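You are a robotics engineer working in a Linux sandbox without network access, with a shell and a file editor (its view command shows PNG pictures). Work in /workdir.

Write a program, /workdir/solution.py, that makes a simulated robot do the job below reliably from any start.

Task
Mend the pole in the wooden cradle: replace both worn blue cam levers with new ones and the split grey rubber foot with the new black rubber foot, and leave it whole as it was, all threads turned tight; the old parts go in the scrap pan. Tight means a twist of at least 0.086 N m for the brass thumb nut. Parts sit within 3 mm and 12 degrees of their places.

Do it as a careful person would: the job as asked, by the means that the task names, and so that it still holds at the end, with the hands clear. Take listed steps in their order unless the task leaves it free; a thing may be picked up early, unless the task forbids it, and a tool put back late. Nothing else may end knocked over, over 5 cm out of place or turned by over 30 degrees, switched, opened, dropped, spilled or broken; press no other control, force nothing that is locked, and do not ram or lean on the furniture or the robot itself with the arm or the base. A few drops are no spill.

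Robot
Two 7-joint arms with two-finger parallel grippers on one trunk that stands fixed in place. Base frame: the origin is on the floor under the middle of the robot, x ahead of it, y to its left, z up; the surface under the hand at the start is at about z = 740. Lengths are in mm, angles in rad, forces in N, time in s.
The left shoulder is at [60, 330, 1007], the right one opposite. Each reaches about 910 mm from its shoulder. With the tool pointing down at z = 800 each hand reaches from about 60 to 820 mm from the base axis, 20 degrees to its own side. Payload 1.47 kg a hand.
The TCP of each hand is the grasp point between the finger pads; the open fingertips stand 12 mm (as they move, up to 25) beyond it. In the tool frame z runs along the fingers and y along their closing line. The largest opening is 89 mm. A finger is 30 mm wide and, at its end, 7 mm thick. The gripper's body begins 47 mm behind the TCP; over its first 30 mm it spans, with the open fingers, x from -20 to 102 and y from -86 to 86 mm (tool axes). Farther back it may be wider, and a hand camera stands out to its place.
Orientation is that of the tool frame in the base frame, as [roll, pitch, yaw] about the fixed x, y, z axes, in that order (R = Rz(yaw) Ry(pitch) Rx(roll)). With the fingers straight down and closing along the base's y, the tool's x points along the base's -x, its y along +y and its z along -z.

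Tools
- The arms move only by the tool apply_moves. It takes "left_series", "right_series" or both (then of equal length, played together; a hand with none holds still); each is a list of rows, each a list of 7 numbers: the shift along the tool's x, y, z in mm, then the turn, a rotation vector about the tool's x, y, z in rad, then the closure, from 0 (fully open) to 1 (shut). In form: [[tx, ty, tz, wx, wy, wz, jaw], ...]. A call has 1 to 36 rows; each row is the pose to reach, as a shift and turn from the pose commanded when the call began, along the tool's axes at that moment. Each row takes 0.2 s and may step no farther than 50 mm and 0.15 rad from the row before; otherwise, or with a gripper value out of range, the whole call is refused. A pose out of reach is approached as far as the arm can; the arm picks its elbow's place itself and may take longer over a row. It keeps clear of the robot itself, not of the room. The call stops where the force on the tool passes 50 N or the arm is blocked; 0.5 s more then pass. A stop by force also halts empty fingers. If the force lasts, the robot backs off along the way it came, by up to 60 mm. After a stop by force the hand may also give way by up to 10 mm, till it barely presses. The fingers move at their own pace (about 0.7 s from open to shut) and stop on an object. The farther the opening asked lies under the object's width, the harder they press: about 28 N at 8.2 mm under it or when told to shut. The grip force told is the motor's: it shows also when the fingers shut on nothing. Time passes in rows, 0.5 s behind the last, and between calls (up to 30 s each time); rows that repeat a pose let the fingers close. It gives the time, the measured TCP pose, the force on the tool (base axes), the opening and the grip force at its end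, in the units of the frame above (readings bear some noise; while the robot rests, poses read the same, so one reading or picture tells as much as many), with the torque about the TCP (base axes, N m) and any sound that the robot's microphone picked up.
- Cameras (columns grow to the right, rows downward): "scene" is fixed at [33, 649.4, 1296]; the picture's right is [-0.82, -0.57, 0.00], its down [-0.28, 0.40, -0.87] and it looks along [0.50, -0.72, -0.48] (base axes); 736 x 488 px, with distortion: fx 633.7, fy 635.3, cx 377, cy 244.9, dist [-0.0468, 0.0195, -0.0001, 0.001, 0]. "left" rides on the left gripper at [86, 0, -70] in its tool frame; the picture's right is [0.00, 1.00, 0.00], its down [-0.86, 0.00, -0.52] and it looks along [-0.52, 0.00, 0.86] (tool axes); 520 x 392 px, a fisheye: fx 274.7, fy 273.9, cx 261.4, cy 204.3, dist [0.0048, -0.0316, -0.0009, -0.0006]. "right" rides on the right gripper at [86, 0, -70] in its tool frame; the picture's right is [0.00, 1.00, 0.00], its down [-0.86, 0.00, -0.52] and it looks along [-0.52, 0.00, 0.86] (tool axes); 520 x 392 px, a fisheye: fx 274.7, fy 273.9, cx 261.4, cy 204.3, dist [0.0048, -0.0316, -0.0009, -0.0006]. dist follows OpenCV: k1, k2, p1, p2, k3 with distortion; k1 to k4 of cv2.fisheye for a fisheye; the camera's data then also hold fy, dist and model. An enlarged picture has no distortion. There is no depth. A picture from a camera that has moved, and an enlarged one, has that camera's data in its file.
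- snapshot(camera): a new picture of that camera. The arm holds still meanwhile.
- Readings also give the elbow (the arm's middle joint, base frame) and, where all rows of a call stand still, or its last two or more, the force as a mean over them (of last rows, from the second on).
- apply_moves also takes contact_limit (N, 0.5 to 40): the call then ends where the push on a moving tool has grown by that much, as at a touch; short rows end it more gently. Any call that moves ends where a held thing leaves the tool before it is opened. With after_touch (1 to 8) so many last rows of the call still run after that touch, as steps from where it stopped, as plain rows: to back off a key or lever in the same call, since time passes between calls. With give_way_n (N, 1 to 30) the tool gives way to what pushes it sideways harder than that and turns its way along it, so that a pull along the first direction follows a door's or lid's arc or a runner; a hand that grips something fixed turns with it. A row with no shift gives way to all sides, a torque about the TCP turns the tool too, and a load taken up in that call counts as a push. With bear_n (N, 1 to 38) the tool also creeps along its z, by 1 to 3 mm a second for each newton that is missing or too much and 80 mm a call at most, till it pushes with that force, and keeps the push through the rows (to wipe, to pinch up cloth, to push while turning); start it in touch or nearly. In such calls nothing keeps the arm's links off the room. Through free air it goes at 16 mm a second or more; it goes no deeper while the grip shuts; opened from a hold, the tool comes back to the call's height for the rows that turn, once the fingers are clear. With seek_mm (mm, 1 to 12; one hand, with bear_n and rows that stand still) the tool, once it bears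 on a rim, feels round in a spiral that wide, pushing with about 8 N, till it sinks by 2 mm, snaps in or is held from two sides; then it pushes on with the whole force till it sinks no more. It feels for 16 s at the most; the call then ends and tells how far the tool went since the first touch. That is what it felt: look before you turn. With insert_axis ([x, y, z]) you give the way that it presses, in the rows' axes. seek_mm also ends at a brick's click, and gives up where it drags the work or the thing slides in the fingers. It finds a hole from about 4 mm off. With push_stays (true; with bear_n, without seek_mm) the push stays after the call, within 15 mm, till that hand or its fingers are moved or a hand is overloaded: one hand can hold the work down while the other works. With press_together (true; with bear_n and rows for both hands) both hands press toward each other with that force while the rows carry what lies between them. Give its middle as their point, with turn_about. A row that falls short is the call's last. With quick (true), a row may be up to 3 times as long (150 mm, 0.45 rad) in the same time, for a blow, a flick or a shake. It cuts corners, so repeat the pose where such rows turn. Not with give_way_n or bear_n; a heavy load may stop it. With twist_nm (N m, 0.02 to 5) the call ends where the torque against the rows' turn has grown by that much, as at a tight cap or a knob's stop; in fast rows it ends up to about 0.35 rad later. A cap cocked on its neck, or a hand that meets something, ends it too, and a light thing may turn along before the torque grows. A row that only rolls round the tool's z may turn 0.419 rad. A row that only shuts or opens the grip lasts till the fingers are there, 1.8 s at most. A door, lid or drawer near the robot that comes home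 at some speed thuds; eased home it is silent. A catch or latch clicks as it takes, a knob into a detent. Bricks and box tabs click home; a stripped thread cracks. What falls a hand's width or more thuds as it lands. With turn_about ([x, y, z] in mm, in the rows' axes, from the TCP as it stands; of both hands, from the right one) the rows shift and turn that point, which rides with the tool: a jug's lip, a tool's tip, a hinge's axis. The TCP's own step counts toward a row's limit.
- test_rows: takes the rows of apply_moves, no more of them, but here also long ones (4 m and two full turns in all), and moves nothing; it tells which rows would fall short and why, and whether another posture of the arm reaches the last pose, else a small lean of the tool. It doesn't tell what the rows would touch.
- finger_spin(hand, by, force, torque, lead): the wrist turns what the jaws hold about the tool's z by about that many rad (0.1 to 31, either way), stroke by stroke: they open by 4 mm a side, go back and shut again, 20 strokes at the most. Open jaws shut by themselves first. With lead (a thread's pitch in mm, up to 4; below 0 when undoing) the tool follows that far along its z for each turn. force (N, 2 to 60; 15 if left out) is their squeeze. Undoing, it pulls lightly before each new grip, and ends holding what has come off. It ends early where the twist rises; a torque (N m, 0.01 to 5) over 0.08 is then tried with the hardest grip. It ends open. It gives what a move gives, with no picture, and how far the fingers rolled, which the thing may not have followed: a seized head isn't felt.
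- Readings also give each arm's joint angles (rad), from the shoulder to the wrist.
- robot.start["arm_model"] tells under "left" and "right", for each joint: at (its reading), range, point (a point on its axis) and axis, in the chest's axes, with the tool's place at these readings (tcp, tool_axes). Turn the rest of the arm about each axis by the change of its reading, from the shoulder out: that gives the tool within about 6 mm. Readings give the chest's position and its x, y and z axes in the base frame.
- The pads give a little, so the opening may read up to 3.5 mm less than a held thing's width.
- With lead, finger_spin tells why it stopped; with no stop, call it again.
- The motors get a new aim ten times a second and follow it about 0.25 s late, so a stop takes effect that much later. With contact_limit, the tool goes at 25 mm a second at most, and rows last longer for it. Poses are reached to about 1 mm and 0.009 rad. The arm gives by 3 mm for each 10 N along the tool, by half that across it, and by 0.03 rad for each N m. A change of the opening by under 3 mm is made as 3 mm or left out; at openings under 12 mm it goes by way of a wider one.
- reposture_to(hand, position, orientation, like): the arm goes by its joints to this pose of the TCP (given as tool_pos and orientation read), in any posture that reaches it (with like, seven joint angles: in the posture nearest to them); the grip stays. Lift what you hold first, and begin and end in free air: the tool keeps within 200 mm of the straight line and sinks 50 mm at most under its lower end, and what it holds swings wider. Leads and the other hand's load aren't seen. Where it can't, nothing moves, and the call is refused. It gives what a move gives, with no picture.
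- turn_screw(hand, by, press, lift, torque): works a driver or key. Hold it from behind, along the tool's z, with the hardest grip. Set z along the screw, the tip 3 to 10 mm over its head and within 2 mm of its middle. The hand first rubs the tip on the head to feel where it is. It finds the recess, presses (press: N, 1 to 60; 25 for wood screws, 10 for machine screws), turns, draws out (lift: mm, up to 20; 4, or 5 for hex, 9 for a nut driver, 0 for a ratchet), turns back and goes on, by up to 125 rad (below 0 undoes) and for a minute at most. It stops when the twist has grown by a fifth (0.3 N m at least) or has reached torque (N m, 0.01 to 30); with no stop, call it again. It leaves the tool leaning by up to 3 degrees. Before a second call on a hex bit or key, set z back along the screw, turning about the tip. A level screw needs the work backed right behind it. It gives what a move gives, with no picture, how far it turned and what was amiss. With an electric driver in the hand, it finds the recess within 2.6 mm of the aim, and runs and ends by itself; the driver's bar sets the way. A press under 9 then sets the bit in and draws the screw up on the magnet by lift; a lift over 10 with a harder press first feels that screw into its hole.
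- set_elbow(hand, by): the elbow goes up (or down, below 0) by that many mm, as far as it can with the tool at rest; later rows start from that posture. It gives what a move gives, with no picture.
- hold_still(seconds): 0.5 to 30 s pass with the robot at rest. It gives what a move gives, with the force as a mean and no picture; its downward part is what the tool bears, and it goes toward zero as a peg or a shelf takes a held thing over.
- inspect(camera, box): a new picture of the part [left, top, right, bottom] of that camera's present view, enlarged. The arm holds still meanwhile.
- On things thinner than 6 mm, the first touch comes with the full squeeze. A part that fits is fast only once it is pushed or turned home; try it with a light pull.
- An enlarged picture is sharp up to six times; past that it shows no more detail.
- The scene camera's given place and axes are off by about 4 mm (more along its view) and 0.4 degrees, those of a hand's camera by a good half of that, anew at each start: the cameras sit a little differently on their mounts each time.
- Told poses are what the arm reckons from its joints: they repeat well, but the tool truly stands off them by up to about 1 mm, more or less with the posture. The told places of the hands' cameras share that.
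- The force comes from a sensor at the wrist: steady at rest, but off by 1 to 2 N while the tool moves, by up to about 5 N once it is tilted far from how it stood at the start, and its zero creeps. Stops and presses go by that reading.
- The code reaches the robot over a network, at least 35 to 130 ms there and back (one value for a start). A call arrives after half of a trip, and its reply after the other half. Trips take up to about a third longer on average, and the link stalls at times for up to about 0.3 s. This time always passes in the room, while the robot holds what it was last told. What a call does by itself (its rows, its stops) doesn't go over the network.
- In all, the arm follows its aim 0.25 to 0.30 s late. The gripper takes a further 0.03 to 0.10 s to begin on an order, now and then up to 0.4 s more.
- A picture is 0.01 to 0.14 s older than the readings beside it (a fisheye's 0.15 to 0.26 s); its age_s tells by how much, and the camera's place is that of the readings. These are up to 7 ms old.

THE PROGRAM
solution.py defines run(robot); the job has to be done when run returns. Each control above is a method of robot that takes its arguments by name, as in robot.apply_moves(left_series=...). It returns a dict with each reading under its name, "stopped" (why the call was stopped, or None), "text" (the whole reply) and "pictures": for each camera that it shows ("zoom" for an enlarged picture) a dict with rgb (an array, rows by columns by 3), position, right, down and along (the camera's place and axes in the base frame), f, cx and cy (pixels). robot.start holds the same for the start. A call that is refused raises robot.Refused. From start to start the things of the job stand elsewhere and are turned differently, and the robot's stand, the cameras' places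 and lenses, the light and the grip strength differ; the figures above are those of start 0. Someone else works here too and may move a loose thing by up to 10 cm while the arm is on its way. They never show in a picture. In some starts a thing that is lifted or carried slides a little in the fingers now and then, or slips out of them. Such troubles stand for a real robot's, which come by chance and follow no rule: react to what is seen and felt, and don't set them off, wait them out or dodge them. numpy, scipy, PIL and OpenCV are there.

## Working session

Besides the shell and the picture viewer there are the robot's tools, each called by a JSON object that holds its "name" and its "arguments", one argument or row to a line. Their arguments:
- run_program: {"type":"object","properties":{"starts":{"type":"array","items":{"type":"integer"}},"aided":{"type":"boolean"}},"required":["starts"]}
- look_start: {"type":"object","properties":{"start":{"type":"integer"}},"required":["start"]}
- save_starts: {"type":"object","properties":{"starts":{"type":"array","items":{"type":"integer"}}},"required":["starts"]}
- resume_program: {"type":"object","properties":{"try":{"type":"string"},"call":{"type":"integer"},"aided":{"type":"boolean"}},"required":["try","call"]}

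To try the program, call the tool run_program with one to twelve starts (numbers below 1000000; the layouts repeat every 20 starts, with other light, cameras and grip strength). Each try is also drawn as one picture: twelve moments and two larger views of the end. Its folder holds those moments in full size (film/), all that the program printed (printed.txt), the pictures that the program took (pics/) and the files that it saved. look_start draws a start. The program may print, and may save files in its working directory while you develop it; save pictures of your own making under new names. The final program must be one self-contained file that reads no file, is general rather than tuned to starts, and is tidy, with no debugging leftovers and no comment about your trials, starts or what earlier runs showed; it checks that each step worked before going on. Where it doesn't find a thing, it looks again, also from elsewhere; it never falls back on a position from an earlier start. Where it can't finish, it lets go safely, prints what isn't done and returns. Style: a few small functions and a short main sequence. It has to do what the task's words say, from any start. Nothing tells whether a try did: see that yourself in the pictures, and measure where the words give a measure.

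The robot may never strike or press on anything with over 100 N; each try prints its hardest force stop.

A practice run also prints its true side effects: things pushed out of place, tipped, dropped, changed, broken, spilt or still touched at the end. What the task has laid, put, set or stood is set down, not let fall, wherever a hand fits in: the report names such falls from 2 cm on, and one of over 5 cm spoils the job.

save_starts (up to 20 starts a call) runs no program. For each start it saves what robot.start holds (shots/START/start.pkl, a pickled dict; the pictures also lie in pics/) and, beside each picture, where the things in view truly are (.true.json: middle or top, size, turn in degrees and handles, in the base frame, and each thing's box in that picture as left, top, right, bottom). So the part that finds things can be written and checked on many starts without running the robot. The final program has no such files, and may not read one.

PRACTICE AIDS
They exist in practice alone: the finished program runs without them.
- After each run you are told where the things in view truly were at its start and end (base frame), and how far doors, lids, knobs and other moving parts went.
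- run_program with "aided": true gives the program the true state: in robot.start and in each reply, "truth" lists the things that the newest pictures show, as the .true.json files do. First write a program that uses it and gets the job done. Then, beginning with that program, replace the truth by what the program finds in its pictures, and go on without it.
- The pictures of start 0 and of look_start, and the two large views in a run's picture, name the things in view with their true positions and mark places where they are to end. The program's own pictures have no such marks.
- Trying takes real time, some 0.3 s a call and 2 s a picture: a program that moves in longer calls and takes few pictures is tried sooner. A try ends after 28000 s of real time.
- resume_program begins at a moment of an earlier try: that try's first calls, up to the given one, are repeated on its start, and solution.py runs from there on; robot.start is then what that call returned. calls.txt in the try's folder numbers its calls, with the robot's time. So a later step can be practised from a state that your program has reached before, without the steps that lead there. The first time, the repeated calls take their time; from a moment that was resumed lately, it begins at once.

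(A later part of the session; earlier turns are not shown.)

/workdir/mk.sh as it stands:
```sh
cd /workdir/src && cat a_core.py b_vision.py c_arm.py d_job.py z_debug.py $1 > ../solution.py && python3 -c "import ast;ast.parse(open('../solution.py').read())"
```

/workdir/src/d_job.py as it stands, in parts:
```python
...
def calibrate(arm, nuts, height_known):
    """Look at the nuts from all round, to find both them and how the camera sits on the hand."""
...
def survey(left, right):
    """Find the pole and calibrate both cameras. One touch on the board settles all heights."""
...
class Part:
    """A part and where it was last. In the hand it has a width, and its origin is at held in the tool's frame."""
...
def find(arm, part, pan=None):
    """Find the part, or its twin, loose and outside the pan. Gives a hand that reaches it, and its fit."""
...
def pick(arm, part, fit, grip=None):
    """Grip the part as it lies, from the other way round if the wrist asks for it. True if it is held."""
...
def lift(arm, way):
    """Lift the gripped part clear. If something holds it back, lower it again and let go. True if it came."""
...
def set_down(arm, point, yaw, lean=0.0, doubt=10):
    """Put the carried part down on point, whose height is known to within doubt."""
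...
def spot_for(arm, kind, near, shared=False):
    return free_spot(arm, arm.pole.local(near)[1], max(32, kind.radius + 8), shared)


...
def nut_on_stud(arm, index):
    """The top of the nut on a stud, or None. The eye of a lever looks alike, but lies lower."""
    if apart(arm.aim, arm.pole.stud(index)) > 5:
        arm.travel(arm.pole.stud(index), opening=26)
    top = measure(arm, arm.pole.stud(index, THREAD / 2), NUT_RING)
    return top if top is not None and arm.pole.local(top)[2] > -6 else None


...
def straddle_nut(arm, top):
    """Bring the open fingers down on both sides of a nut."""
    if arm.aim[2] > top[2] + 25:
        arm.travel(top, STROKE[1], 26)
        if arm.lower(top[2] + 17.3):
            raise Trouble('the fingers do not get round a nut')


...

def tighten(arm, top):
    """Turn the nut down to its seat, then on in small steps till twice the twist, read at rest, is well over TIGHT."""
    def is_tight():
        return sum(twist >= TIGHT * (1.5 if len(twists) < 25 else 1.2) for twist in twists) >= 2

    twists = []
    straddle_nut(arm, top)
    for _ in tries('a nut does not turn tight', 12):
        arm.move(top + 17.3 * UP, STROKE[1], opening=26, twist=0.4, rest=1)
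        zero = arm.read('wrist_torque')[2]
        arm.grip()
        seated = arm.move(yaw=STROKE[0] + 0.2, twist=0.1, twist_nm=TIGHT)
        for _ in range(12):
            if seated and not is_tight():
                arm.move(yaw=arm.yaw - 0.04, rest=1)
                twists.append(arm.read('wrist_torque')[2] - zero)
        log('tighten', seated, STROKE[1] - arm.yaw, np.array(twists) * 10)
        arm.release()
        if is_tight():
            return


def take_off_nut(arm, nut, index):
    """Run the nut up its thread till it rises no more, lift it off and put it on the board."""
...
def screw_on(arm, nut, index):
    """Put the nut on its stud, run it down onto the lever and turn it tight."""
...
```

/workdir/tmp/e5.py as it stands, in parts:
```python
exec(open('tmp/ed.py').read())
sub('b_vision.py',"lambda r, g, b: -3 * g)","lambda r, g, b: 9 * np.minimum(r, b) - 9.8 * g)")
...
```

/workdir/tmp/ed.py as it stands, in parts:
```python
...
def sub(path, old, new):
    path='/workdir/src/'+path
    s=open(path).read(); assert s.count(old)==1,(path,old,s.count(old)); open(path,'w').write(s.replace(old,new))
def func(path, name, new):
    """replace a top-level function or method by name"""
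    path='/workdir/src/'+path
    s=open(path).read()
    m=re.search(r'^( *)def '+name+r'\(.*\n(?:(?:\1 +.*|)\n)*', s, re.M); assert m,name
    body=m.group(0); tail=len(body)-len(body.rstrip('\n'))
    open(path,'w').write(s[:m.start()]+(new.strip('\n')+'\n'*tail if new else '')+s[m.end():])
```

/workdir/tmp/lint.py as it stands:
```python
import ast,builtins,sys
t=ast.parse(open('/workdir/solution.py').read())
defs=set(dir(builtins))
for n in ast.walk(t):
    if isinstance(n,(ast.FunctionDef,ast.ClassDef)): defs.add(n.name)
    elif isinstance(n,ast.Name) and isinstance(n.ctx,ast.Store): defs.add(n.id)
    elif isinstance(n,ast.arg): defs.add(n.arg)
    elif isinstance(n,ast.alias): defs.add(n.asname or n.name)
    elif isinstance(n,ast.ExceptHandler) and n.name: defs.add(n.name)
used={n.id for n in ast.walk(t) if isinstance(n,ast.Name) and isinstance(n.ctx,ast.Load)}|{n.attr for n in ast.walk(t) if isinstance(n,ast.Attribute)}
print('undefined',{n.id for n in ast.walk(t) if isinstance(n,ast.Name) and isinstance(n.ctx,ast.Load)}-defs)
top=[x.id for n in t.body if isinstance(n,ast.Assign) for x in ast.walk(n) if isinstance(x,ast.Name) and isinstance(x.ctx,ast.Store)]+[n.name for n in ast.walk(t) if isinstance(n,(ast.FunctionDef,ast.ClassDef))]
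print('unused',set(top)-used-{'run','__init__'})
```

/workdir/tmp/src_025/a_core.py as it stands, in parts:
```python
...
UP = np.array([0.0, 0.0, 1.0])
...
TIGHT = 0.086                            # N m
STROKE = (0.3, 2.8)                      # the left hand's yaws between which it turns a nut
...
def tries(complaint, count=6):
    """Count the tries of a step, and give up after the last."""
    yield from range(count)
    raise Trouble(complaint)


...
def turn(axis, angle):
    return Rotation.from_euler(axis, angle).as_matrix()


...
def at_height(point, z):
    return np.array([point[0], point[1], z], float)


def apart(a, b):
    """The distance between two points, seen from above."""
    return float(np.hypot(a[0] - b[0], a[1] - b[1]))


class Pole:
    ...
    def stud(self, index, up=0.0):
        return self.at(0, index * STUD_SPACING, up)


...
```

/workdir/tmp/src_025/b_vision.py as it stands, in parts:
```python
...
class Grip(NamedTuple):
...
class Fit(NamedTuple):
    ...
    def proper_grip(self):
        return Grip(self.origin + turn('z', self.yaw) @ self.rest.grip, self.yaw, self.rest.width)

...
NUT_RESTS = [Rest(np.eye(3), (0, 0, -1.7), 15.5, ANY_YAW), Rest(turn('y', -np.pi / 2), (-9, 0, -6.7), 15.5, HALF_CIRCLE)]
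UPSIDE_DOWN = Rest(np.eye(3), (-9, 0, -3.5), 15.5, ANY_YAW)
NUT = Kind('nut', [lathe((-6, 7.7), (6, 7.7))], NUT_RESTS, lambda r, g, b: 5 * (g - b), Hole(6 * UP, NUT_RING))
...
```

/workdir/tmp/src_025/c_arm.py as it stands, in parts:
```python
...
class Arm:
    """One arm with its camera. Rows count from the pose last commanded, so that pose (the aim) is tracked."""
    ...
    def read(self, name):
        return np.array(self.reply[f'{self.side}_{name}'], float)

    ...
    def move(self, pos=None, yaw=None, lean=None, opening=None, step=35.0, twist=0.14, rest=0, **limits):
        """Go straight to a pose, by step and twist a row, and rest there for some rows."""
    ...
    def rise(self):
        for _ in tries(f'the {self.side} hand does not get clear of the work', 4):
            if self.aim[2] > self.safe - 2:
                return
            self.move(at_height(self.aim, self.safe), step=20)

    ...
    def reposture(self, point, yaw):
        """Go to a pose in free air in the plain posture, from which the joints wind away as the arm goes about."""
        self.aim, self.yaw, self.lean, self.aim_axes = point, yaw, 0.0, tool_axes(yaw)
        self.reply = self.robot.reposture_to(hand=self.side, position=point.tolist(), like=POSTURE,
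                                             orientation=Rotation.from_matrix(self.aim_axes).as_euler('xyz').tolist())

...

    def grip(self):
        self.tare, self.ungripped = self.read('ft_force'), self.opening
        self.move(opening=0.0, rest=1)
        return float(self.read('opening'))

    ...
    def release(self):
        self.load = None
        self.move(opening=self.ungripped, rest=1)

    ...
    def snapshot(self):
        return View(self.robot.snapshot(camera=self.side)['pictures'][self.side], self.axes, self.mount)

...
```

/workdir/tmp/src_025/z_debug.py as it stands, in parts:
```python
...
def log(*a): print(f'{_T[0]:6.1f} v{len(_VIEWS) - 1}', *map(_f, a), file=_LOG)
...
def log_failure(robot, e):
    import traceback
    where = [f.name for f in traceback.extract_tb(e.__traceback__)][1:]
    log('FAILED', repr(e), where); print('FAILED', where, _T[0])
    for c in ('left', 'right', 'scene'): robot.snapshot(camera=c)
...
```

```bash
cd /workdir && cat > src/t_undo.py <<'EOF'


# practice only: how tight is the nut after tighten()?  And does an upside-down nut get righted?
def _true_yaw(arm, top):
    t = arm.robot.snapshot(camera=arm.side).get('truth', [])
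    return [(x['yaw'], round(x['centre'][2], 2)) for x in t if 'nut' in x['name'] and apart(x['centre'], top) < 10]

def _undo(arm, top, tag):
    straddle_nut(arm, top)
    arm.move(top + 17.3 * UP, 0.6, opening=26, twist=0.4, rest=2)
    zero, before = arm.read('wrist_torque')[2], _true_yaw(arm, top)
    arm.grip(); out = []
    for k in range(16):
        arm.move(yaw=arm.yaw + 0.035, rest=1); out.append(zero - arm.read('wrist_torque')[2])
    log('TRIAL undo', tag, 'peak', max(out) * 10, np.array(out) * 10, before, _true_yaw(arm, top))
    arm.move(yaw=2.6, rest=1)
    arm.release()

def _practise(left, right):
    survey(left, right)
    top = nut_on_stud(left, 0)
    _undo(left, top, 'first')
    for k in range(5):
        tighten(left, top)
        _undo(left, top, k)
    tighten(left, top)
    left.rise()
    nut = Part(NUT, left.pole.stud(0))
    take_off_nut(left, nut, 0)
    # lay it upside down: tip it twice
    for k in range(2):
        hand, fit = find(left, nut)
        log('TRIAL rest', k, [r is fit.rest for r in (*NUT_RESTS, UPSIDE_DOWN)])
        if k == 0: fit = fit._replace(rest=UPSIDE_DOWN)
        spot = spot_for(left, NUT, fit.origin)
        grip = fit.proper_grip()
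        if k == 1 and _FLIP: grip = Grip(fit.origin + turn('z', fit.yaw + np.pi) @ fit.rest.grip, fit.yaw + np.pi, grip.width)
        if pick(left, nut, fit, grip) and lift(left, 14):
            set_down(left, spot, left.pole.heading + np.pi / 2, lean=1.15)
    hand, fit = find(left, nut)
    log('TRIAL rest', 2, [r is fit.rest for r in (*NUT_RESTS, UPSIDE_DOWN)])
    screw_on(left, nut, 0)
    log('TRIAL screwed on')
    _undo(left, nut_on_stud(left, 0), 'last')
    left.rise()

def run(robot):
    left, right = Arm(robot, 'left'), Arm(robot, 'right')
    left.other, right.other = right, left
    try: _practise(left, right)
    except (Trouble, robot.Refused) as e: log_failure(robot, e)
    finally: pickle.dump(_VIEWS, open('views.pkl', 'wb'))
_FLIP = False
EOF
sh mk.sh t_undo.py && python3 tmp/lint.py
```

```text
undefined set()
unused set()
```

{"name": "run_program", "arguments": {
  "starts": [46,53,79,88],
  "aided": true
}}

```text
start 46: the program ran to its end; ended at 956 s after 611 calls; force stops 0; side effects: none; picture: runs/026_start46/film.png
truly, at the start (base frame, mm): white cam lever middle [360.0, 328.0, 770.0], turned -90.0 degrees; white cam lever middle [360.0, 228.0, 770.0], turned -90.0 degrees; brass thumb nut middle [436.0, 120.0, 805.0], turned -90.0 degrees; brass thumb nut middle [436.0, 45.0, 805.0], turned -90.0 degrees; black rubber foot middle [358.0, 10.0, 767.0], turned -90.0 degrees; worn blue cam lever middle [438.0, 138.0, 799.0], turned -90.0 degrees; worn blue cam lever middle [438.0, 63.0, 799.0], turned -90.0 degrees; split grey rubber foot middle [458.0, -84.0, 787.0], turned 180.0 degrees; scrap pan middle [289.0, -175.0, 770.0], turned -75.0 degrees; teal hire pole middle [450.0, 235.0, 793.0],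 turned -90.0 degrees; pole service board middle [408.0, 140.0, 769.0], turned -90.0 degrees; pole leaflet middle [735.0, 200.0, 873.0], turned -101.0 degrees
truly, at the end (base frame, mm): white cam lever middle [360.0, 328.0, 770.0], turned -90.0 degrees; white cam lever middle [360.0, 228.0, 770.0], turned -90.0 degrees; brass thumb nut middle [436.0, 121.0, 805.0], turned -90.0 degrees; brass thumb nut middle [436.0, 46.0, 805.0], turned 73.0 degrees; black rubber foot middle [358.0, 10.0, 767.0], turned -90.0 degrees; worn blue cam lever middle [438.0, 139.0, 799.0], turned -90.0 degrees; worn blue cam lever middle [438.0, 65.0, 799.0], turned -90.0 degrees; split grey rubber foot middle [457.0, -83.0, 787.0], turned 180.0 degrees; scrap pan middle [286.0, -175.0, 770.0], turned -75.0 degrees; pole service board middle [408.0, 140.0, 769.0], turned -90.0 degrees; teal hire pole middle [450.0, 236.0, 793.0], turned -90.0 degrees; green hiking shorts middle [479.0, -542.0, 773.0], its own corners (two of the hem, then the upper outer ends) [[431.0, -532.0, 741.0], [437.0, -649.0, 741.0], [546.0, -664.0, 745.0], [572.0, -515.0, 743.0]], the middle of its top edge [501.0, -619.0, 741.0], 19% lying open; pole leaflet middle [735.0, 200.0, 873.0], turned -101.0 degrees

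start 53: the program ran to its end; ended at 524 s after 359 calls; force stops 0; side effects: none; picture: runs/026_start53/film.png
truly, at the start (base frame, mm): white cam lever middle [410.0, 328.0, 770.0], turned -90.0 degrees; white cam lever middle [410.0, 228.0, 770.0], turned -90.0 degrees; brass thumb nut middle [486.0, 120.0, 805.0], turned -90.0 degrees; brass thumb nut middle [486.0, 45.0, 805.0], turned -90.0 degrees; black rubber foot middle [408.0, 10.0, 767.0], turned -90.0 degrees; worn blue cam lever middle [488.0, 138.0, 799.0], turned -90.0 degrees; worn blue cam lever middle [488.0, 63.0, 799.0], turned -90.0 degrees; split grey rubber foot middle [508.0, -84.0, 787.0], turned 180.0 degrees; scrap pan middle [401.0, -251.0, 773.0], turned -14.0 degrees; teal hire pole middle [500.0, 235.0, 793.0], turned -90.0 degrees; pole service board middle [458.0, 140.0, 769.0], turned -90.0 degrees
truly, at the end (base frame, mm): white cam lever middle [410.0, 328.0, 770.0], turned -90.0 degrees; white cam lever middle [410.0, 228.0, 770.0], turned -90.0 degrees; brass thumb nut middle [486.0, 122.0, 805.0], turned -90.0 degrees; brass thumb nut middle [363.0, 118.0, 763.0], turned 70.0 degrees; black rubber foot middle [408.0, 10.0, 767.0], turned -90.0 degrees; worn blue cam lever middle [488.0, 140.0, 799.0], turned -90.0 degrees; worn blue cam lever middle [487.0, 65.0, 797.0], turned -88.0 degrees; split grey rubber foot middle [507.0, -83.0, 787.0], turned 179.0 degrees; scrap pan middle [401.0, -251.0, 773.0], turned -14.0 degrees; pole service board middle [458.0, 140.0, 769.0], turned -90.0 degrees; teal hire pole middle [500.0, 236.0, 793.0], turned -90.0 degrees; green hiking shorts middle [529.0, -542.0, 773.0], its own corners (two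 of the hem, then the upper outer ends) [[481.0, -532.0, 741.0], [487.0, -649.0, 741.0], [596.0, -664.0, 745.0], [622.0, -515.0, 743.0]], the middle of its top edge [551.0, -619.0, 741.0], 19% lying open; pole leaflet middle [821.0, 226.0, 873.0], turned -69.0 degrees
FAILED ['_practise', 'set_down', 'travel', 'rise', 'move', '<genexpr>', 'follow'] 523.5

start 79: the program ran to its end; ended at 864 s after 562 calls; force stops 0; side effects: none; picture: runs/026_start79/film.png
truly, at the start (base frame, mm): white cam lever middle [410.0, 428.0, 770.0], turned -90.0 degrees; white cam lever middle [410.0, 328.0, 770.0], turned -90.0 degrees; brass thumb nut middle [486.0, 220.0, 805.0], turned -90.0 degrees; brass thumb nut middle [486.0, 145.0, 805.0], turned -90.0 degrees; black rubber foot middle [408.0, 110.0, 767.0], turned -90.0 degrees; worn blue cam lever middle [488.0, 238.0, 799.0], turned -90.0 degrees; worn blue cam lever middle [488.0, 163.0, 799.0], turned -90.0 degrees; split grey rubber foot middle [508.0, 16.0, 787.0], turned 180.0 degrees; scrap pan middle [395.0, -148.0, 773.0], turned 91.0 degrees; teal hire pole middle [500.0, 335.0, 793.0], turned -90.0 degrees; pole service board middle [458.0, 240.0, 769.0], turned -90.0 degrees
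truly, at the end (base frame, mm): white cam lever middle [410.0, 428.0, 770.0], turned -90.0 degrees; white cam lever middle [410.0, 328.0, 770.0], turned -90.0 degrees; brass thumb nut middle [487.0, 221.0, 805.0], turned -90.0 degrees; brass thumb nut middle [487.0, 146.0, 805.0], turned 75.0 degrees; black rubber foot middle [408.0, 110.0, 767.0], turned -89.0 degrees; worn blue cam lever middle [489.0, 239.0, 799.0], turned -90.0 degrees; worn blue cam lever middle [489.0, 164.0, 799.0], turned -91.0 degrees; split grey rubber foot middle [509.0, 17.0, 787.0], turned -180.0 degrees; scrap pan middle [395.0, -148.0, 773.0], turned 91.0 degrees; pole service board middle [458.0, 240.0, 769.0], turned -90.0 degrees; teal hire pole middle [501.0, 336.0, 793.0], turned -90.0 degrees; pole leaflet middle [792.0, 263.0, 873.0], turned -91.0 degrees; green hiking shorts middle [529.0, -442.0, 773.0], its own corners (two of the hem, then the upper outer ends) [[481.0, -432.0, 741.0], [487.0, -549.0, 741.0], [596.0, -564.0, 745.0], [622.0, -415.0, 743.0]], the middle of its top edge [551.0, -519.0, 741.0], 19% lying open

start 88: the program ran to its end; ended at 885 s after 551 calls; force stops 0; side effects: none; picture: runs/026_start88/film.png
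truly, at the start (base frame, mm): white cam lever middle [510.0, 378.0, 770.0], turned -90.0 degrees; white cam lever middle [510.0, 278.0, 770.0], turned -90.0 degrees; brass thumb nut middle [586.0, 170.0, 805.0], turned -90.0 degrees; brass thumb nut middle [586.0, 95.0, 805.0], turned -90.0 degrees; black rubber foot middle [508.0, 60.0, 767.0], turned -90.0 degrees; worn blue cam lever middle [588.0, 188.0, 799.0], turned -90.0 degrees; worn blue cam lever middle [588.0, 113.0, 799.0], turned -90.0 degrees; split grey rubber foot middle [608.0, -34.0, 787.0], turned 180.0 degrees; scrap pan middle [486.0, -157.0, 773.0], turned -41.0 degrees; pole service board middle [558.0, 190.0, 769.0], turned -90.0 degrees
truly, at the end (base frame, mm): white cam lever middle [510.0, 378.0, 770.0], turned -90.0 degrees; white cam lever middle [510.0, 278.0, 770.0], turned -90.0 degrees; brass thumb nut middle [586.0, 171.0, 805.0], turned -90.0 degrees; brass thumb nut middle [586.0, 96.0, 805.0], turned 72.0 degrees; black rubber foot middle [508.0, 60.0, 767.0], turned -90.0 degrees; worn blue cam lever middle [588.0, 189.0, 799.0], turned -90.0 degrees; worn blue cam lever middle [587.0, 114.0, 799.0], turned -89.0 degrees; split grey rubber foot middle [607.0, -33.0, 787.0], turned 180.0 degrees; scrap pan middle [486.0, -157.0, 773.0], turned -41.0 degrees; pole service board middle [558.0, 190.0, 769.0], turned -90.0 degrees; teal hire pole middle [600.0, 286.0, 793.0], turned -90.0 degrees; pole leaflet middle [925.0, 294.0, 873.0], turned -101.0 degrees; green hiking shorts middle [629.0, -493.0, 773.0], its own corners (two of the hem, then the upper outer ends) [[581.0, -483.0, 741.0], [587.0, -600.0, 741.0], [696.0, -614.0, 745.0], [722.0, -465.0, 743.0]], the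 middle of its top edge [650.0, -569.0, 741.0], 19% lying open
```

```bash
cd /workdir; for d in runs/026_start*; do echo == $d; grep -v '~' $d/log.txt | grep -E "TRIAL|tighten True|EVENT|FAILED|upside" | cut -c1-230; done
```

```text
== runs/026_start46
 103.0 v12 TRIAL undo first peak 1.50 [1.2 1.1 0.8 0.9 0.7 0.4 0.3 0.4 0.6 0.9 1.2 1.5 1.5 0.7 0.8 0.7] [(-90.0, 805.0)] [(-80.0, 805.0)]
 123.9 v12 tighten True 1.81 [0.5 0.4 0.3 0.6 0.7 0.9 0.9 1.3 1.1 1.4]
 144.4 v12 TRIAL undo 0 peak 1.00 [1.0 0.8 0.5 0.4 0.4 0.4 0.3 0.2 0.2 0.2 0.3 0.2 0.1 -0.1 0.1 0.1] [(-85.0, 805.0)] [(-51.0, 805.0)]
 168.4 v12 tighten True 2.44 [1.2 1.2 1.2 1.0 0.8 0.6 0.5 0.8 0.4 0.4 0.6 1.0]
 176.1 v12 tighten True 0.09 [1.2 1.2 1.2 1.0 0.8 0.6 0.5 0.8 0.4 0.4 0.6 1.0 1.6 1.9]
 197.7 v12 TRIAL undo 1 peak 1.40 [1.1 0.7 0.8 0.6 0.5 0.4 0.3 0.6 1.1 1.0 1.4 1.3 1.1 0.8 1.2 1.1] [(-91.0, 805.0)] [(-80.0, 805.0)]
 220.7 v12 tighten True 1.89 [0.7 0.5 0.4 0.5 0.5 0.6 0.9 1.2 1.2 1.2 1.2 1.4]
 227.9 v12 tighten True 0.08 [0.7 0.5 0.4 0.5 0.5 0.6 0.9 1.2 1.2 1.2 1.2 1.4 1.1 1.5]
 249.6 v12 TRIAL undo 2 peak 1.30 [0.8 0.6 0.4 0.4 0.3 0.1 0.1 0.5 0.7 1.2 1.2 0.9 1.3 1.0 0.7 0.5] [(-91.0, 805.0)] [(-80.0, 805.0)]
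 272.7 v12 tighten True 1.90 [0.5 0.3 0.2 0.0 0.4 0.7 0.7 1.1 1.0 0.9 1.0 1.9]
 280.0 v12 tighten True 0.08 [0.5 0.3 0.2 0.0 0.4 0.7 0.7 1.1 1.0 0.9 1.0 1.9 0.8 1.7]
 301.7 v12 TRIAL undo 3 peak 1.20 [1.0 1.0 0.7 0.6 0.7 0.5 0.4 0.7 1.1 1.0 1.2 1.1 1.1 1.2 0.4 0.4] [(-91.0, 805.0)] [(-80.0, 805.0)]
 322.7 v12 tighten True 1.85 [0.3 0.2 0.2 0.6 0.5 0.8 0.8 0.9 1.4 1.5]
 343.1 v12 TRIAL undo 4 peak 1.00 [1.0 1.0 0.5 0.7 0.6 0.2 0.4 0.3 0.1 0.1 0.2 0.1 0.0 0.1 0.1 -0.1] [(-87.0, 805.0)] [(-55.0, 805.0)]
 358.8 v12 tighten True 2.00 [0.9 1.0 1.5 1.9]
 531.4 v28 upside down False
 531.4 v28 TRIAL rest 0 [True, False, False]
 547.1 v29 EVENT missed nut [-0.0 -0.2 0.3] [0.0] 15.50
 568.8 v36 upside down False
 568.8 v36 TRIAL rest 1 [True, False, False]
 616.1 v40 TRIAL rest 2 [False, True, False]
 674.9 v50 upside down True
 758.8 v58 upside down False
 918.2 v65 tighten True 0.92 [0.5 0.6 0.6 0.8 0.9 0.9 1.1 1.3 1.3]
 925.8 v68 TRIAL screwed on
 950.9 v71 TRIAL undo last peak 0.90 [0.9 0.7 0.7 0.4 0.5 0.3 0.2 0.0 0.2 0.1 0.1 0.1 0.0 0.1 0.0 0.1] [(-35.0, 805.0)] [(-9.0, 805.0)]
== runs/026_start53
  97.4 v12 TRIAL undo first peak 1.50 [1.1 1.0 1.0 0.8 0.7 0.4 0.3 0.3 0.7 1.0 1.5 1.5 1.5 0.8 1.1 0.5] [(-90.0, 805.0)] [(-80.0, 805.0)]
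 118.4 v12 tighten True 1.87 [0.3 0.3 0.8 0.4 0.6 0.7 1.2 1.0 1.0 1.4 1.6]
 137.8 v12 TRIAL undo 0 peak 1.20 [1.1 0.9 0.9 0.7 0.6 0.5 0.5 0.3 0.2 0.4 0.7 0.9 1.0 1.2 0.6 0.8] [(-88.0, 805.0)] [(-79.0, 805.0)]
 154.6 v12 tighten True 1.84 [0.8 0.7 0.8 0.8 1.3 1.4]
 174.1 v12 TRIAL undo 1 peak 1.20 [1.2 0.8 0.7 0.6 0.5 0.4 0.3 0.2 0.2 0.1 0.0 0.1 0.1 0.1 0.1 0.2] [(-86.0, 805.0)] [(-54.0, 805.0)]
 188.0 v12 tighten True 1.97 [1.1 1.3 1.9]
 207.6 v12 TRIAL undo 2 peak 1.20 [1.2 0.9 0.9 0.9 0.8 0.7 0.3 0.2 0.2 0.6 0.9 1.1 1.2 0.6 1.0 0.7] [(-88.0, 805.0)] [(-79.0, 805.0)]
 223.5 v12 tighten True 1.83 [0.9 1.0 1.3 1.2 1.7]
 243.1 v12 TRIAL undo 3 peak 0.70 [0.6 0.6 0.7 0.4 0.3 0.4 0.3 0.1 0.3 0.1 0.0 0.1 0.0 0.0 0.0 0.1] [(-86.0, 805.0)] [(-52.0, 805.0)]
 256.1 v12 tighten True 1.98 [1.5 1.5]
 275.7 v12 TRIAL undo 4 peak 1.30 [0.9 0.9 1.3 0.7 0.7 0.5 0.4 0.4 0.5 0.5 0.8 0.9 1.3 0.9 0.7 0.2] [(-88.0, 805.0)] [(-78.0, 805.0)]
 296.9 v12 tighten True 1.89 [0.1 0.3 0.5 0.8 0.8 0.7 1.0 1.0 1.2 1.3 1.4]
 464.2 v28 upside down False
 464.2 v28 TRIAL rest 0 [True, False, False]
 504.7 v32 TRIAL rest 1 [False, True, False]
 523.5 v33 EVENT left [407.4 121.7 861.6] None stopped in row 4 (left hand): the held thing left the tool; the commanded pose is now the measured one False
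 523.5 v33 EVENT SLIPPED nut [-78.3 76.3 51.1]
 523.5 v33 FAILED Slipped('a part slipped out of the fingers') ['_practise', 'set_down', 'travel', 'rise', 'move', '<genexpr>', 'follow']
== runs/026_start79
 100.8 v12 TRIAL undo first peak 1.80 [1.3 1.2 1.0 1.0 0.8 0.6 0.4 0.3 0.7 1.0 1.2 1.8 0.8 1.5 0.6 0.5] [(-90.0, 805.0)] [(-80.0, 805.0)]
 122.6 v12 tighten True 1.87 [0.3 0.3 0.5 0.5 0.9 0.9 1.1 1.0 1.2 1.3 1.6]
 142.2 v12 TRIAL undo 0 peak 1.40 [1.1 1.2 1.0 0.8 0.8 0.7 0.6 0.4 0.4 0.5 0.6 1.2 1.4 0.5 0.5 0.2] [(-88.0, 805.0)] [(-78.0, 805.0)]
 159.0 v12 tighten True 1.83 [0.7 0.9 1.0 1.4 1.0 1.4]
 178.9 v12 TRIAL undo 1 peak 0.90 [0.9 0.8 0.3 0.3 0.4 0.5 0.4 0.3 0.2 0.2 0.1 0.0 0.0 0.1 0.2 0.1] [(-86.0, 805.0)] [(-52.0, 805.0)]
 192.0 v12 tighten True 1.98 [1.4 1.3]
 211.6 v12 TRIAL undo 2 peak 1.00 [0.9 1.0 0.5 0.7 0.2 0.2 0.2 0.1 0.1 0.0 0.0 -0.1 -0.1 -0.1 -0.1 0.0] [(-87.0, 805.0)] [(-55.0, 805.0)]
 225.9 v12 tighten True 1.98 [1.1 1.6 1.9]
 245.5 v12 TRIAL undo 3 peak 1.30 [1.3 1.0 1.3 0.9 0.8 0.7 0.5 0.4 0.2 0.6 1.0 1.0 1.0 1.2 0.7 0.4] [(-88.0, 805.0)] [(-78.0, 805.0)]
 266.8 v12 tighten True 1.90 [0.2 0.5 0.5 0.5 0.6 1.3 1.0 1.0 1.1 1.1 1.7]
 286.4 v12 TRIAL undo 4 peak 0.90 [0.8 0.9 0.9 0.7 0.7 0.6 0.3 0.5 0.3 0.5 0.9 0.5 0.8 0.4 0.6 0.5] [(-89.0, 805.0)] [(-79.0, 805.0)]
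 303.5 v12 tighten True 1.83 [0.8 0.9 1.2 1.1 1.4 1.4]
 471.9 v28 upside down False
 471.9 v28 TRIAL rest 0 [True, False, False]
 509.0 v29 EVENT left [416.8 224.3 865.2] None None True
 513.1 v32 TRIAL rest 1 [False, True, False]
 555.8 v36 upside down True
 555.8 v36 TRIAL rest 2 [False, False, True]
 570.8 v42 upside down True
 652.4 v50 upside down False
 812.5 v57 tighten True 0.99 [0.5 0.9 0.9 0.9 0.7 0.4 0.2 0.4 1.1 1.1 1.2 1.3]
 824.8 v57 tighten True 0.29 [0.5 0.9 0.9 0.9 0.7 0.4 0.2 0.4 1.1 1.1 1.2 1.3 0.5 0.6 0.3 0.4 0.8 1.2 1.3]
 832.0 v60 TRIAL screwed on
 858.2 v63 TRIAL undo last peak 0.60 [0.6 0.6 0.4 0.3 0.1 0.1 0.1 0.0 0.0 0.0 0.0 -0.2 -0.2 -0.2 -0.1 -0.1] [(-35.0, 805.0)] [(-8.0, 805.0)]
== runs/026_start88
 101.0 v12 TRIAL undo first peak 1.50 [1.4 1.0 1.0 0.6 0.7 0.5 0.3 0.3 0.7 0.9 0.9 1.5 1.5 0.8 0.6 0.6] [(-90.0, 805.0)] [(-80.0, 805.0)]
 119.9 v12 tighten True 1.89 [0.7 0.9 1.0 1.0 0.9 1.3 1.6]
 140.8 v12 TRIAL undo 0 peak 1.10 [1.1 1.1 0.7 0.8 0.4 0.5 0.4 0.3 0.2 0.5 0.9 1.1 1.1 0.6 0.4 0.5] [(-89.0, 805.0)] [(-79.0, 805.0)]
 160.8 v12 tighten True 1.92 [0.7 1.2 1.0 1.2 1.2 1.2 1.4 1.3]
 182.0 v12 TRIAL undo 1 peak 1.20 [0.9 1.1 0.8 0.9 0.5 0.7 0.4 0.4 0.4 0.7 1.0 1.2 1.2 0.7 0.7 0.4] [(-90.0, 805.0)] [(-80.0, 805.0)]
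 201.7 v12 tighten True 1.94 [0.7 0.8 1.0 1.0 1.2 1.4 1.2 1.6]
 222.6 v12 TRIAL undo 2 peak 1.30 [1.0 0.8 0.8 0.8 0.6 0.5 0.3 0.3 0.4 1.0 1.3 1.2 0.9 0.5 0.9 0.7] [(-90.0, 805.0)] [(-80.0, 805.0)]
 243.6 v12 tighten True 1.81 [0.6 0.4 0.4 0.7 0.8 0.9 0.9 1.2 1.5 1.4]
 264.4 v12 TRIAL undo 3 peak 1.10 [1.1 0.9 0.5 0.4 0.3 0.3 0.3 0.2 0.2 0.2 0.1 0.1 0.1 0.1 0.1 0.1] [(-86.0, 805.0)] [(-52.0, 805.0)]
 278.1 v12 tighten True 2.01 [1.4 1.5]
 298.9 v12 TRIAL undo 4 peak 1.10 [1.1 0.9 0.8 0.7 0.6 0.5 0.7 0.4 0.3 0.3 0.7 0.9 1.0 0.6 0.7 0.5] [(-87.0, 805.0)] [(-78.0, 805.0)]
 316.8 v12 tighten True 1.84 [0.8 0.8 0.7 1.2 1.3 1.3]
 491.6 v28 upside down False
 491.6 v28 TRIAL rest 0 [True, False, False]
 534.0 v32 TRIAL rest 1 [False, True, False]
 577.0 v36 upside down True
 577.0 v36 TRIAL rest 2 [False, False, True]
 592.9 v42 upside down True
 678.6 v50 upside down False
 846.2 v57 tighten True 1.08 [0.7 0.9 1.2 0.7 1.2 1.1 1.4 1.5]
 853.7 v60 TRIAL screwed on
 879.3 v63 TRIAL undo last peak 1.10 [1.1 0.6 1.0 0.7 0.4 0.6 0.4 0.3 0.2 0.1 0.1 0.2 0.2 0.1 0.2 0.1] [(-42.0, 805.0)] [(-12.0, 805.0)]
```

```bash
cd /workdir && python3 - <<'EOF'
exec(open('tmp/ed.py').read())
func('d_job.py','tighten','''
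def tighten(arm, top):
    """Turn the nut down to its seat, and on till in two strokes the twist, read at rest, has been well over TIGHT."""
    straddle_nut(arm, top)
    firm_strokes = 0
    for _ in tries('a nut does not turn tight', 12):
        arm.move(top + 17.3 * UP, STROKE[1], opening=26, twist=0.4, rest=1)
        zero = np.mean([arm.twist(0.0) for _ in range(5)])
        arm.grip()
        if arm.move(yaw=STROKE[0] + 0.3, twist=0.1, twist_nm=TIGHT):
            twists = [arm.twist(-0.04) - zero for _ in range(14)]
            firm_strokes += sorted(twists)[-2] > 1.25 * TIGHT
            log('tighten True', STROKE[1] - arm.yaw, arm.read('grasp_force'), np.array(twists) * 10)
        arm.release()
        if firm_strokes == 2:
            return
''')
sub('c_arm.py','''    def grip(self):
''','''    def twist(self, step):
        """Turn by a small step. Gives the torque about the vertical, read at rest."""
        self.move(yaw=self.yaw + step, rest=1)
        return self.read('wrist_torque')[2]

    def grip(self):
''')
s=open('src/t_undo.py').read()
a=s.index('def _practise'); b=s.index('def run(')
s=s[:a]+'''def _practise(left, right):
    arm = left
    arm.reposture(arm.home, np.pi / 2)
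    T = sorted([np.array(t['centre']) for t in arm.robot.start['truth'] if 'nut' in t['name']], key=lambda p: p[1])
    calibrate(left, np.array([at_height(p, 811) for p in T]), True)
    top = left.pole.stud(0)
    _undo(left, top, 'first')
    for k in range(2):
        tighten(left, top)
        _undo(left, top, k)
    tighten(left, top)
    left.rise()

'''+s[b:]
s=s.replace("zero, before = arm.read('wrist_torque')[2], _true_yaw(arm, top)","zero, before = np.mean([arm.twist(0) for _ in range(5)]), _true_yaw(arm, top)")
open('src/t_undo.py','w').write(s)
EOF
sh mk.sh t_undo.py && python3 tmp/lint.py
```

```text
undefined set()
unused {'_FLIP'}
```

{"name": "run_program", "arguments": {
  "starts": [46,53,79,88,61,62,85,90],
  "aided": true
}}

```text
start 46: the program ran to its end; ended at 279 s after 234 calls; force stops 0; side effects: none; picture: runs/027_start46/film.png
truly, at the start (base frame, mm): white cam lever middle [360.0, 328.0, 770.0], turned -90.0 degrees; white cam lever middle [360.0, 228.0, 770.0], turned -90.0 degrees; brass thumb nut middle [436.0, 120.0, 805.0], turned -90.0 degrees; brass thumb nut middle [436.0, 45.0, 805.0], turned -90.0 degrees; black rubber foot middle [358.0, 10.0, 767.0], turned -90.0 degrees; worn blue cam lever middle [438.0, 138.0, 799.0], turned -90.0 degrees; worn blue cam lever middle [438.0, 63.0, 799.0], turned -90.0 degrees; split grey rubber foot middle [458.0, -84.0, 787.0], turned 180.0 degrees; scrap pan middle [289.0, -175.0, 770.0], turned -75.0 degrees; teal hire pole middle [450.0, 235.0, 793.0], turned -90.0 degrees; pole service board middle [408.0, 140.0, 769.0], turned -90.0 degrees; pole leaflet middle [735.0, 200.0, 873.0], turned -101.0 degrees
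truly, at the end (base frame, mm): white cam lever middle [360.0, 328.0, 770.0], turned -90.0 degrees; white cam lever middle [360.0, 228.0, 770.0], turned -90.0 degrees; brass thumb nut middle [436.0, 120.0, 805.0], turned -90.0 degrees; brass thumb nut middle [436.0, 45.0, 805.0], turned -93.0 degrees; black rubber foot middle [358.0, 10.0, 767.0], turned -90.0 degrees; worn blue cam lever middle [438.0, 138.0, 799.0], turned -90.0 degrees; worn blue cam lever middle [439.0, 63.0, 799.0], turned -93.0 degrees; split grey rubber foot middle [457.0, -84.0, 787.0], turned 180.0 degrees; scrap pan middle [287.0, -175.0, 770.0], turned -75.0 degrees; pole service board middle [408.0, 140.0, 769.0], turned -90.0 degrees; teal hire pole middle [451.0, 235.0, 793.0], turned -90.0 degrees; green hiking shorts middle [479.0, -542.0, 773.0], its own corners (two of the hem, then the upper outer ends) [[431.0, -532.0, 741.0], [437.0, -649.0, 741.0], [546.0, -664.0, 745.0], [572.0, -515.0, 743.0]], the middle of its top edge [501.0, -619.0, 741.0], 19% lying open; pole leaflet middle [735.0, 200.0, 873.0], turned -101.0 degrees

start 53: the program ran to its end; ended at 261 s after 234 calls; force stops 0; side effects: none; picture: runs/027_start53/film.png
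truly, at the start (base frame, mm): white cam lever middle [410.0, 328.0, 770.0], turned -90.0 degrees; white cam lever middle [410.0, 228.0, 770.0], turned -90.0 degrees; brass thumb nut middle [486.0, 120.0, 805.0], turned -90.0 degrees; brass thumb nut middle [486.0, 45.0, 805.0], turned -90.0 degrees; black rubber foot middle [408.0, 10.0, 767.0], turned -90.0 degrees; worn blue cam lever middle [488.0, 138.0, 799.0], turned -90.0 degrees; worn blue cam lever middle [488.0, 63.0, 799.0], turned -90.0 degrees; split grey rubber foot middle [508.0, -84.0, 787.0], turned 180.0 degrees; scrap pan middle [401.0, -251.0, 773.0], turned -14.0 degrees; teal hire pole middle [500.0, 235.0, 793.0], turned -90.0 degrees; pole service board middle [458.0, 140.0, 769.0], turned -90.0 degrees
truly, at the end (base frame, mm): white cam lever middle [410.0, 328.0, 770.0], turned -90.0 degrees; white cam lever middle [410.0, 228.0, 770.0], turned -90.0 degrees; brass thumb nut middle [486.0, 120.0, 805.0], turned -90.0 degrees; brass thumb nut middle [486.0, 45.0, 805.0], turned -94.0 degrees; black rubber foot middle [408.0, 10.0, 767.0], turned -90.0 degrees; worn blue cam lever middle [488.0, 139.0, 799.0], turned -90.0 degrees; worn blue cam lever middle [489.0, 63.0, 799.0], turned -93.0 degrees; split grey rubber foot middle [507.0, -84.0, 787.0], turned 179.0 degrees; scrap pan middle [401.0, -251.0, 773.0], turned -14.0 degrees; pole service board middle [458.0, 140.0, 769.0], turned -90.0 degrees; teal hire pole middle [501.0, 235.0, 793.0], turned -90.0 degrees; green hiking shorts middle [529.0, -542.0, 773.0], its own corners (two of the hem, then the upper outer ends) [[481.0, -532.0, 741.0], [487.0, -649.0, 741.0], [596.0, -664.0, 745.0], [622.0, -515.0, 743.0]], the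 middle of its top edge [551.0, -619.0, 741.0], 19% lying open; pole leaflet middle [821.0, 226.0, 873.0], turned -69.0 degrees

start 79: the program ran to its end; ended at 268 s after 234 calls; force stops 0; side effects: none; picture: runs/027_start79/film.png
truly, at the start (base frame, mm): white cam lever middle [410.0, 428.0, 770.0], turned -90.0 degrees; white cam lever middle [410.0, 328.0, 770.0], turned -90.0 degrees; brass thumb nut middle [486.0, 220.0, 805.0], turned -90.0 degrees; brass thumb nut middle [486.0, 145.0, 805.0], turned -90.0 degrees; black rubber foot middle [408.0, 110.0, 767.0], turned -90.0 degrees; worn blue cam lever middle [488.0, 238.0, 799.0], turned -90.0 degrees; worn blue cam lever middle [488.0, 163.0, 799.0], turned -90.0 degrees; split grey rubber foot middle [508.0, 16.0, 787.0], turned 180.0 degrees; scrap pan middle [395.0, -148.0, 773.0], turned 91.0 degrees; teal hire pole middle [500.0, 335.0, 793.0], turned -90.0 degrees; pole service board middle [458.0, 240.0, 769.0], turned -90.0 degrees
truly, at the end (base frame, mm): white cam lever middle [410.0, 428.0, 770.0], turned -90.0 degrees; white cam lever middle [410.0, 328.0, 770.0], turned -90.0 degrees; brass thumb nut middle [486.0, 221.0, 805.0], turned -90.0 degrees; brass thumb nut middle [486.0, 146.0, 805.0], turned -93.0 degrees; black rubber foot middle [408.0, 110.0, 767.0], turned -90.0 degrees; worn blue cam lever middle [488.0, 239.0, 799.0], turned -90.0 degrees; worn blue cam lever middle [489.0, 164.0, 799.0], turned -93.0 degrees; split grey rubber foot middle [507.0, 17.0, 787.0], turned 179.0 degrees; scrap pan middle [395.0, -148.0, 773.0], turned 91.0 degrees; pole service board middle [458.0, 240.0, 769.0], turned -90.0 degrees; teal hire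 pole middle [501.0, 336.0, 793.0], turned -90.0 degrees; pole leaflet middle [792.0, 263.0, 873.0], turned -91.0 degrees; green hiking shorts middle [529.0, -442.0, 773.0], its own corners (two of the hem, then the upper outer ends) [[481.0, -432.0, 741.0], [487.0, -549.0, 741.0], [596.0, -564.0, 745.0], [622.0, -415.0, 743.0]], the middle of its top edge [551.0, -519.0, 741.0], 19% lying open

start 88: the program ran to its end; ended at 277 s after 234 calls; force stops 0; side effects: none; picture: runs/027_start88/film.png
truly, at the start (base frame, mm): white cam lever middle [510.0, 378.0, 770.0], turned -90.0 degrees; white cam lever middle [510.0, 278.0, 770.0], turned -90.0 degrees; brass thumb nut middle [586.0, 170.0, 805.0], turned -90.0 degrees; brass thumb nut middle [586.0, 95.0, 805.0], turned -90.0 degrees; black rubber foot middle [508.0, 60.0, 767.0], turned -90.0 degrees; worn blue cam lever middle [588.0, 188.0, 799.0], turned -90.0 degrees; worn blue cam lever middle [588.0, 113.0, 799.0], turned -90.0 degrees; split grey rubber foot middle [608.0, -34.0, 787.0], turned 180.0 degrees; scrap pan middle [486.0, -157.0, 773.0], turned -41.0 degrees; pole service board middle [558.0, 190.0, 769.0], turned -90.0 degrees
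truly, at the end (base frame, mm): white cam lever middle [510.0, 378.0, 770.0], turned -90.0 degrees; white cam lever middle [510.0, 278.0, 770.0], turned -90.0 degrees; brass thumb nut middle [586.0, 170.0, 805.0], turned -90.0 degrees; brass thumb nut middle [586.0, 95.0, 805.0], turned -94.0 degrees; black rubber foot middle [508.0, 60.0, 767.0], turned -90.0 degrees; worn blue cam lever middle [588.0, 188.0, 799.0], turned -90.0 degrees; worn blue cam lever middle [589.0, 113.0, 799.0], turned -93.0 degrees; split grey rubber foot middle [607.0, -34.0, 787.0], turned 180.0 degrees; scrap pan middle [486.0, -157.0, 773.0], turned -41.0 degrees; pole service board middle [558.0, 190.0, 769.0], turned -90.0 degrees; teal hire pole middle [601.0, 285.0, 793.0], turned -90.0 degrees; pole leaflet middle [925.0, 294.0, 873.0], turned -101.0 degrees; green hiking shorts middle [629.0, -493.0, 773.0], its own corners (two of the hem, then the upper outer ends) [[581.0, -483.0, 741.0], [587.0, -600.0, 741.0], [696.0, -614.0, 745.0], [722.0, -465.0, 743.0]], the middle of its top edge [650.0, -569.0, 741.0], 19% lying open

start 61: the program ran to its end; ended at 283 s after 234 calls; force stops 0; side effects: none; picture: runs/027_start61/film.png
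truly, at the start (base frame, mm): white cam lever middle [560.0, 428.0, 770.0], turned -90.0 degrees; white cam lever middle [560.0, 328.0, 770.0], turned -90.0 degrees; brass thumb nut middle [636.0, 220.0, 805.0], turned -90.0 degrees; brass thumb nut middle [636.0, 145.0, 805.0], turned -90.0 degrees; black rubber foot middle [558.0, 110.0, 767.0], turned -90.0 degrees; worn blue cam lever middle [638.0, 238.0, 799.0], turned -90.0 degrees; worn blue cam lever middle [638.0, 163.0, 799.0], turned -90.0 degrees; split grey rubber foot middle [658.0, 16.0, 787.0], turned 180.0 degrees; scrap pan middle [611.0, -141.0, 773.0], turned 7.0 degrees
truly, at the end (base frame, mm): white cam lever middle [560.0, 428.0, 770.0], turned -90.0 degrees; white cam lever middle [560.0, 328.0, 770.0], turned -90.0 degrees; brass thumb nut middle [636.0, 221.0, 805.0], turned -90.0 degrees; brass thumb nut middle [636.0, 146.0, 805.0], turned -94.0 degrees; black rubber foot middle [558.0, 110.0, 767.0], turned -90.0 degrees; worn blue cam lever middle [638.0, 239.0, 799.0], turned -90.0 degrees; worn blue cam lever middle [639.0, 163.0, 799.0], turned -92.0 degrees; split grey rubber foot middle [657.0, 16.0, 787.0], turned 179.0 degrees; scrap pan middle [611.0, -141.0, 773.0], turned 7.0 degrees; pole service board middle [608.0, 240.0, 769.0], turned -90.0 degrees; pole leaflet middle [834.0, 326.0, 873.0], turned -88.0 degrees; teal hire pole middle [651.0, 335.0, 793.0], turned -90.0 degrees; green hiking shorts middle [679.0, -443.0, 773.0], its own corners (two of the hem, then the upper outer ends) [[631.0, -433.0, 741.0], [637.0, -550.0, 741.0], [746.0, -564.0, 745.0], [772.0, -415.0, 743.0]], the middle of its top edge [700.0, -519.0, 741.0], 19% lying open

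start 62: the program ran to its end; ended at 286 s after 234 calls; force stops 0; side effects: none; picture: runs/027_start62/film.png
truly, at the start (base frame, mm): white cam lever middle [510.0, 328.0, 770.0], turned -90.0 degrees; white cam lever middle [510.0, 228.0, 770.0], turned -90.0 degrees; brass thumb nut middle [586.0, 120.0, 805.0], turned -90.0 degrees; brass thumb nut middle [586.0, 45.0, 805.0], turned -90.0 degrees; black rubber foot middle [508.0, 10.0, 767.0], turned -90.0 degrees; worn blue cam lever middle [588.0, 138.0, 799.0], turned -90.0 degrees; worn blue cam lever middle [588.0, 63.0, 799.0], turned -90.0 degrees; split grey rubber foot middle [608.0, -84.0, 787.0], turned 180.0 degrees; scrap pan middle [557.0, -313.0, 771.0], turned -25.0 degrees; pole service board middle [558.0, 140.0, 769.0], turned -90.0 degrees; teal hire pole middle [601.0, 235.0, 793.0], turned -90.0 degrees
truly, at the end (base frame, mm): white cam lever middle [510.0, 328.0, 770.0], turned -90.0 degrees; white cam lever middle [510.0, 228.0, 770.0], turned -90.0 degrees; brass thumb nut middle [586.0, 119.0, 805.0], turned -90.0 degrees; brass thumb nut middle [586.0, 44.0, 805.0], turned -94.0 degrees; black rubber foot middle [508.0, 10.0, 767.0], turned -90.0 degrees; worn blue cam lever middle [588.0, 138.0, 799.0], turned -90.0 degrees; worn blue cam lever middle [589.0, 62.0, 799.0], turned -93.0 degrees; split grey rubber foot middle [607.0, -85.0, 787.0], turned 179.0 degrees; scrap pan middle [557.0, -314.0, 770.0], turned -26.0 degrees; pole service board middle [558.0, 140.0, 769.0], turned -90.0 degrees; teal hire pole middle [601.0, 234.0, 793.0], turned -90.0 degrees; pole leaflet middle [858.0, 120.0, 873.0], turned -87.0 degrees; green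 hiking shorts middle [629.0, -543.0, 773.0], its own corners (two of the hem, then the upper outer ends) [[581.0, -533.0, 741.0], [587.0, -650.0, 741.0], [696.0, -664.0, 745.0], [722.0, -515.0, 743.0]], the middle of its top edge [650.0, -619.0, 741.0], 19% lying open

start 85: the program ran to its end; ended at 270 s after 234 calls; force stops 0; side effects: none; picture: runs/027_start85/film.png
truly, at the start (base frame, mm): white cam lever middle [460.0, 378.0, 770.0], turned -90.0 degrees; white cam lever middle [460.0, 278.0, 770.0], turned -90.0 degrees; brass thumb nut middle [536.0, 170.0, 805.0], turned -90.0 degrees; brass thumb nut middle [536.0, 95.0, 805.0], turned -90.0 degrees; black rubber foot middle [458.0, 60.0, 767.0], turned -90.0 degrees; worn blue cam lever middle [538.0, 188.0, 799.0], turned -90.0 degrees; worn blue cam lever middle [538.0, 113.0, 799.0], turned -90.0 degrees; split grey rubber foot middle [558.0, -34.0, 787.0], turned 180.0 degrees; scrap pan middle [501.0, -152.0, 773.0], turned 84.0 degrees; teal hire pole middle [551.0, 285.0, 793.0], turned -90.0 degrees; pole service board middle [508.0, 190.0, 769.0], turned -90.0 degrees
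truly, at the end (base frame, mm): white cam lever middle [460.0, 378.0, 770.0], turned -90.0 degrees; white cam lever middle [460.0, 278.0, 770.0], turned -90.0 degrees; brass thumb nut middle [536.0, 170.0, 805.0], turned -90.0 degrees; brass thumb nut middle [536.0, 95.0, 805.0], turned -94.0 degrees; black rubber foot middle [458.0, 60.0, 767.0], turned -90.0 degrees; worn blue cam lever middle [538.0, 189.0, 799.0], turned -90.0 degrees; worn blue cam lever middle [539.0, 113.0, 799.0], turned -93.0 degrees; split grey rubber foot middle [557.0, -34.0, 787.0], turned 179.0 degrees; scrap pan middle [501.0, -152.0, 773.0], turned 84.0 degrees; pole service board middle [508.0, 190.0, 769.0], turned -90.0 degrees; teal hire pole middle [551.0, 285.0, 793.0], turned -90.0 degrees; pole leaflet middle [829.0, 179.0, 873.0], turned -71.0 degrees; green hiking shorts middle [579.0, -493.0, 773.0], its own corners (two of the hem, then the upper outer ends) [[531.0, -483.0, 741.0], [537.0, -600.0, 741.0], [646.0, -614.0, 745.0], [672.0, -465.0, 743.0]], the middle of its top edge [600.0, -569.0, 741.0], 19% lying open

start 90: the program ran to its end; ended at 269 s after 234 calls; force stops 0; side effects: none; picture: runs/027_start90/film.png
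truly, at the start (base frame, mm): white cam lever middle [460.0, 328.0, 770.0], turned -90.0 degrees; white cam lever middle [460.0, 228.0, 770.0], turned -90.0 degrees; brass thumb nut middle [536.0, 120.0, 805.0], turned -90.0 degrees; brass thumb nut middle [536.0, 45.0, 805.0], turned -90.0 degrees; black rubber foot middle [458.0, 10.0, 767.0], turned -90.0 degrees; worn blue cam lever middle [538.0, 138.0, 799.0], turned -90.0 degrees; worn blue cam lever middle [538.0, 63.0, 799.0], turned -90.0 degrees; split grey rubber foot middle [558.0, -84.0, 787.0], turned 180.0 degrees; scrap pan middle [409.0, -201.0, 773.0], turned 136.0 degrees; teal hire pole middle [551.0, 235.0, 793.0], turned -90.0 degrees; pole service board middle [508.0, 140.0, 769.0], turned -90.0 degrees
truly, at the end (base frame, mm): white cam lever middle [460.0, 328.0, 770.0], turned -90.0 degrees; white cam lever middle [460.0, 228.0, 770.0], turned -90.0 degrees; brass thumb nut middle [536.0, 120.0, 805.0], turned -90.0 degrees; brass thumb nut middle [536.0, 45.0, 805.0], turned -94.0 degrees; black rubber foot middle [458.0, 10.0, 767.0], turned -90.0 degrees; worn blue cam lever middle [538.0, 139.0, 799.0], turned -90.0 degrees; worn blue cam lever middle [539.0, 64.0, 799.0], turned -93.0 degrees; split grey rubber foot middle [557.0, -84.0, 787.0], turned 180.0 degrees; scrap pan middle [409.0, -201.0, 773.0], turned 136.0 degrees; pole service board middle [508.0, 140.0, 769.0], turned -90.0 degrees; teal hire pole middle [551.0, 235.0, 793.0], turned -90.0 degrees; pole leaflet middle [808.0, 86.0, 873.0], turned -97.0 degrees; green hiking shorts middle [579.0, -543.0, 773.0], its own corners (two of the hem, then the upper outer ends) [[531.0, -533.0, 741.0], [537.0, -650.0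, 741.0], [646.0, -664.0, 745.0], [672.0, -515.0, 743.0]], the middle of its top edge [600.0, -619.0, 741.0], 19% lying open
```

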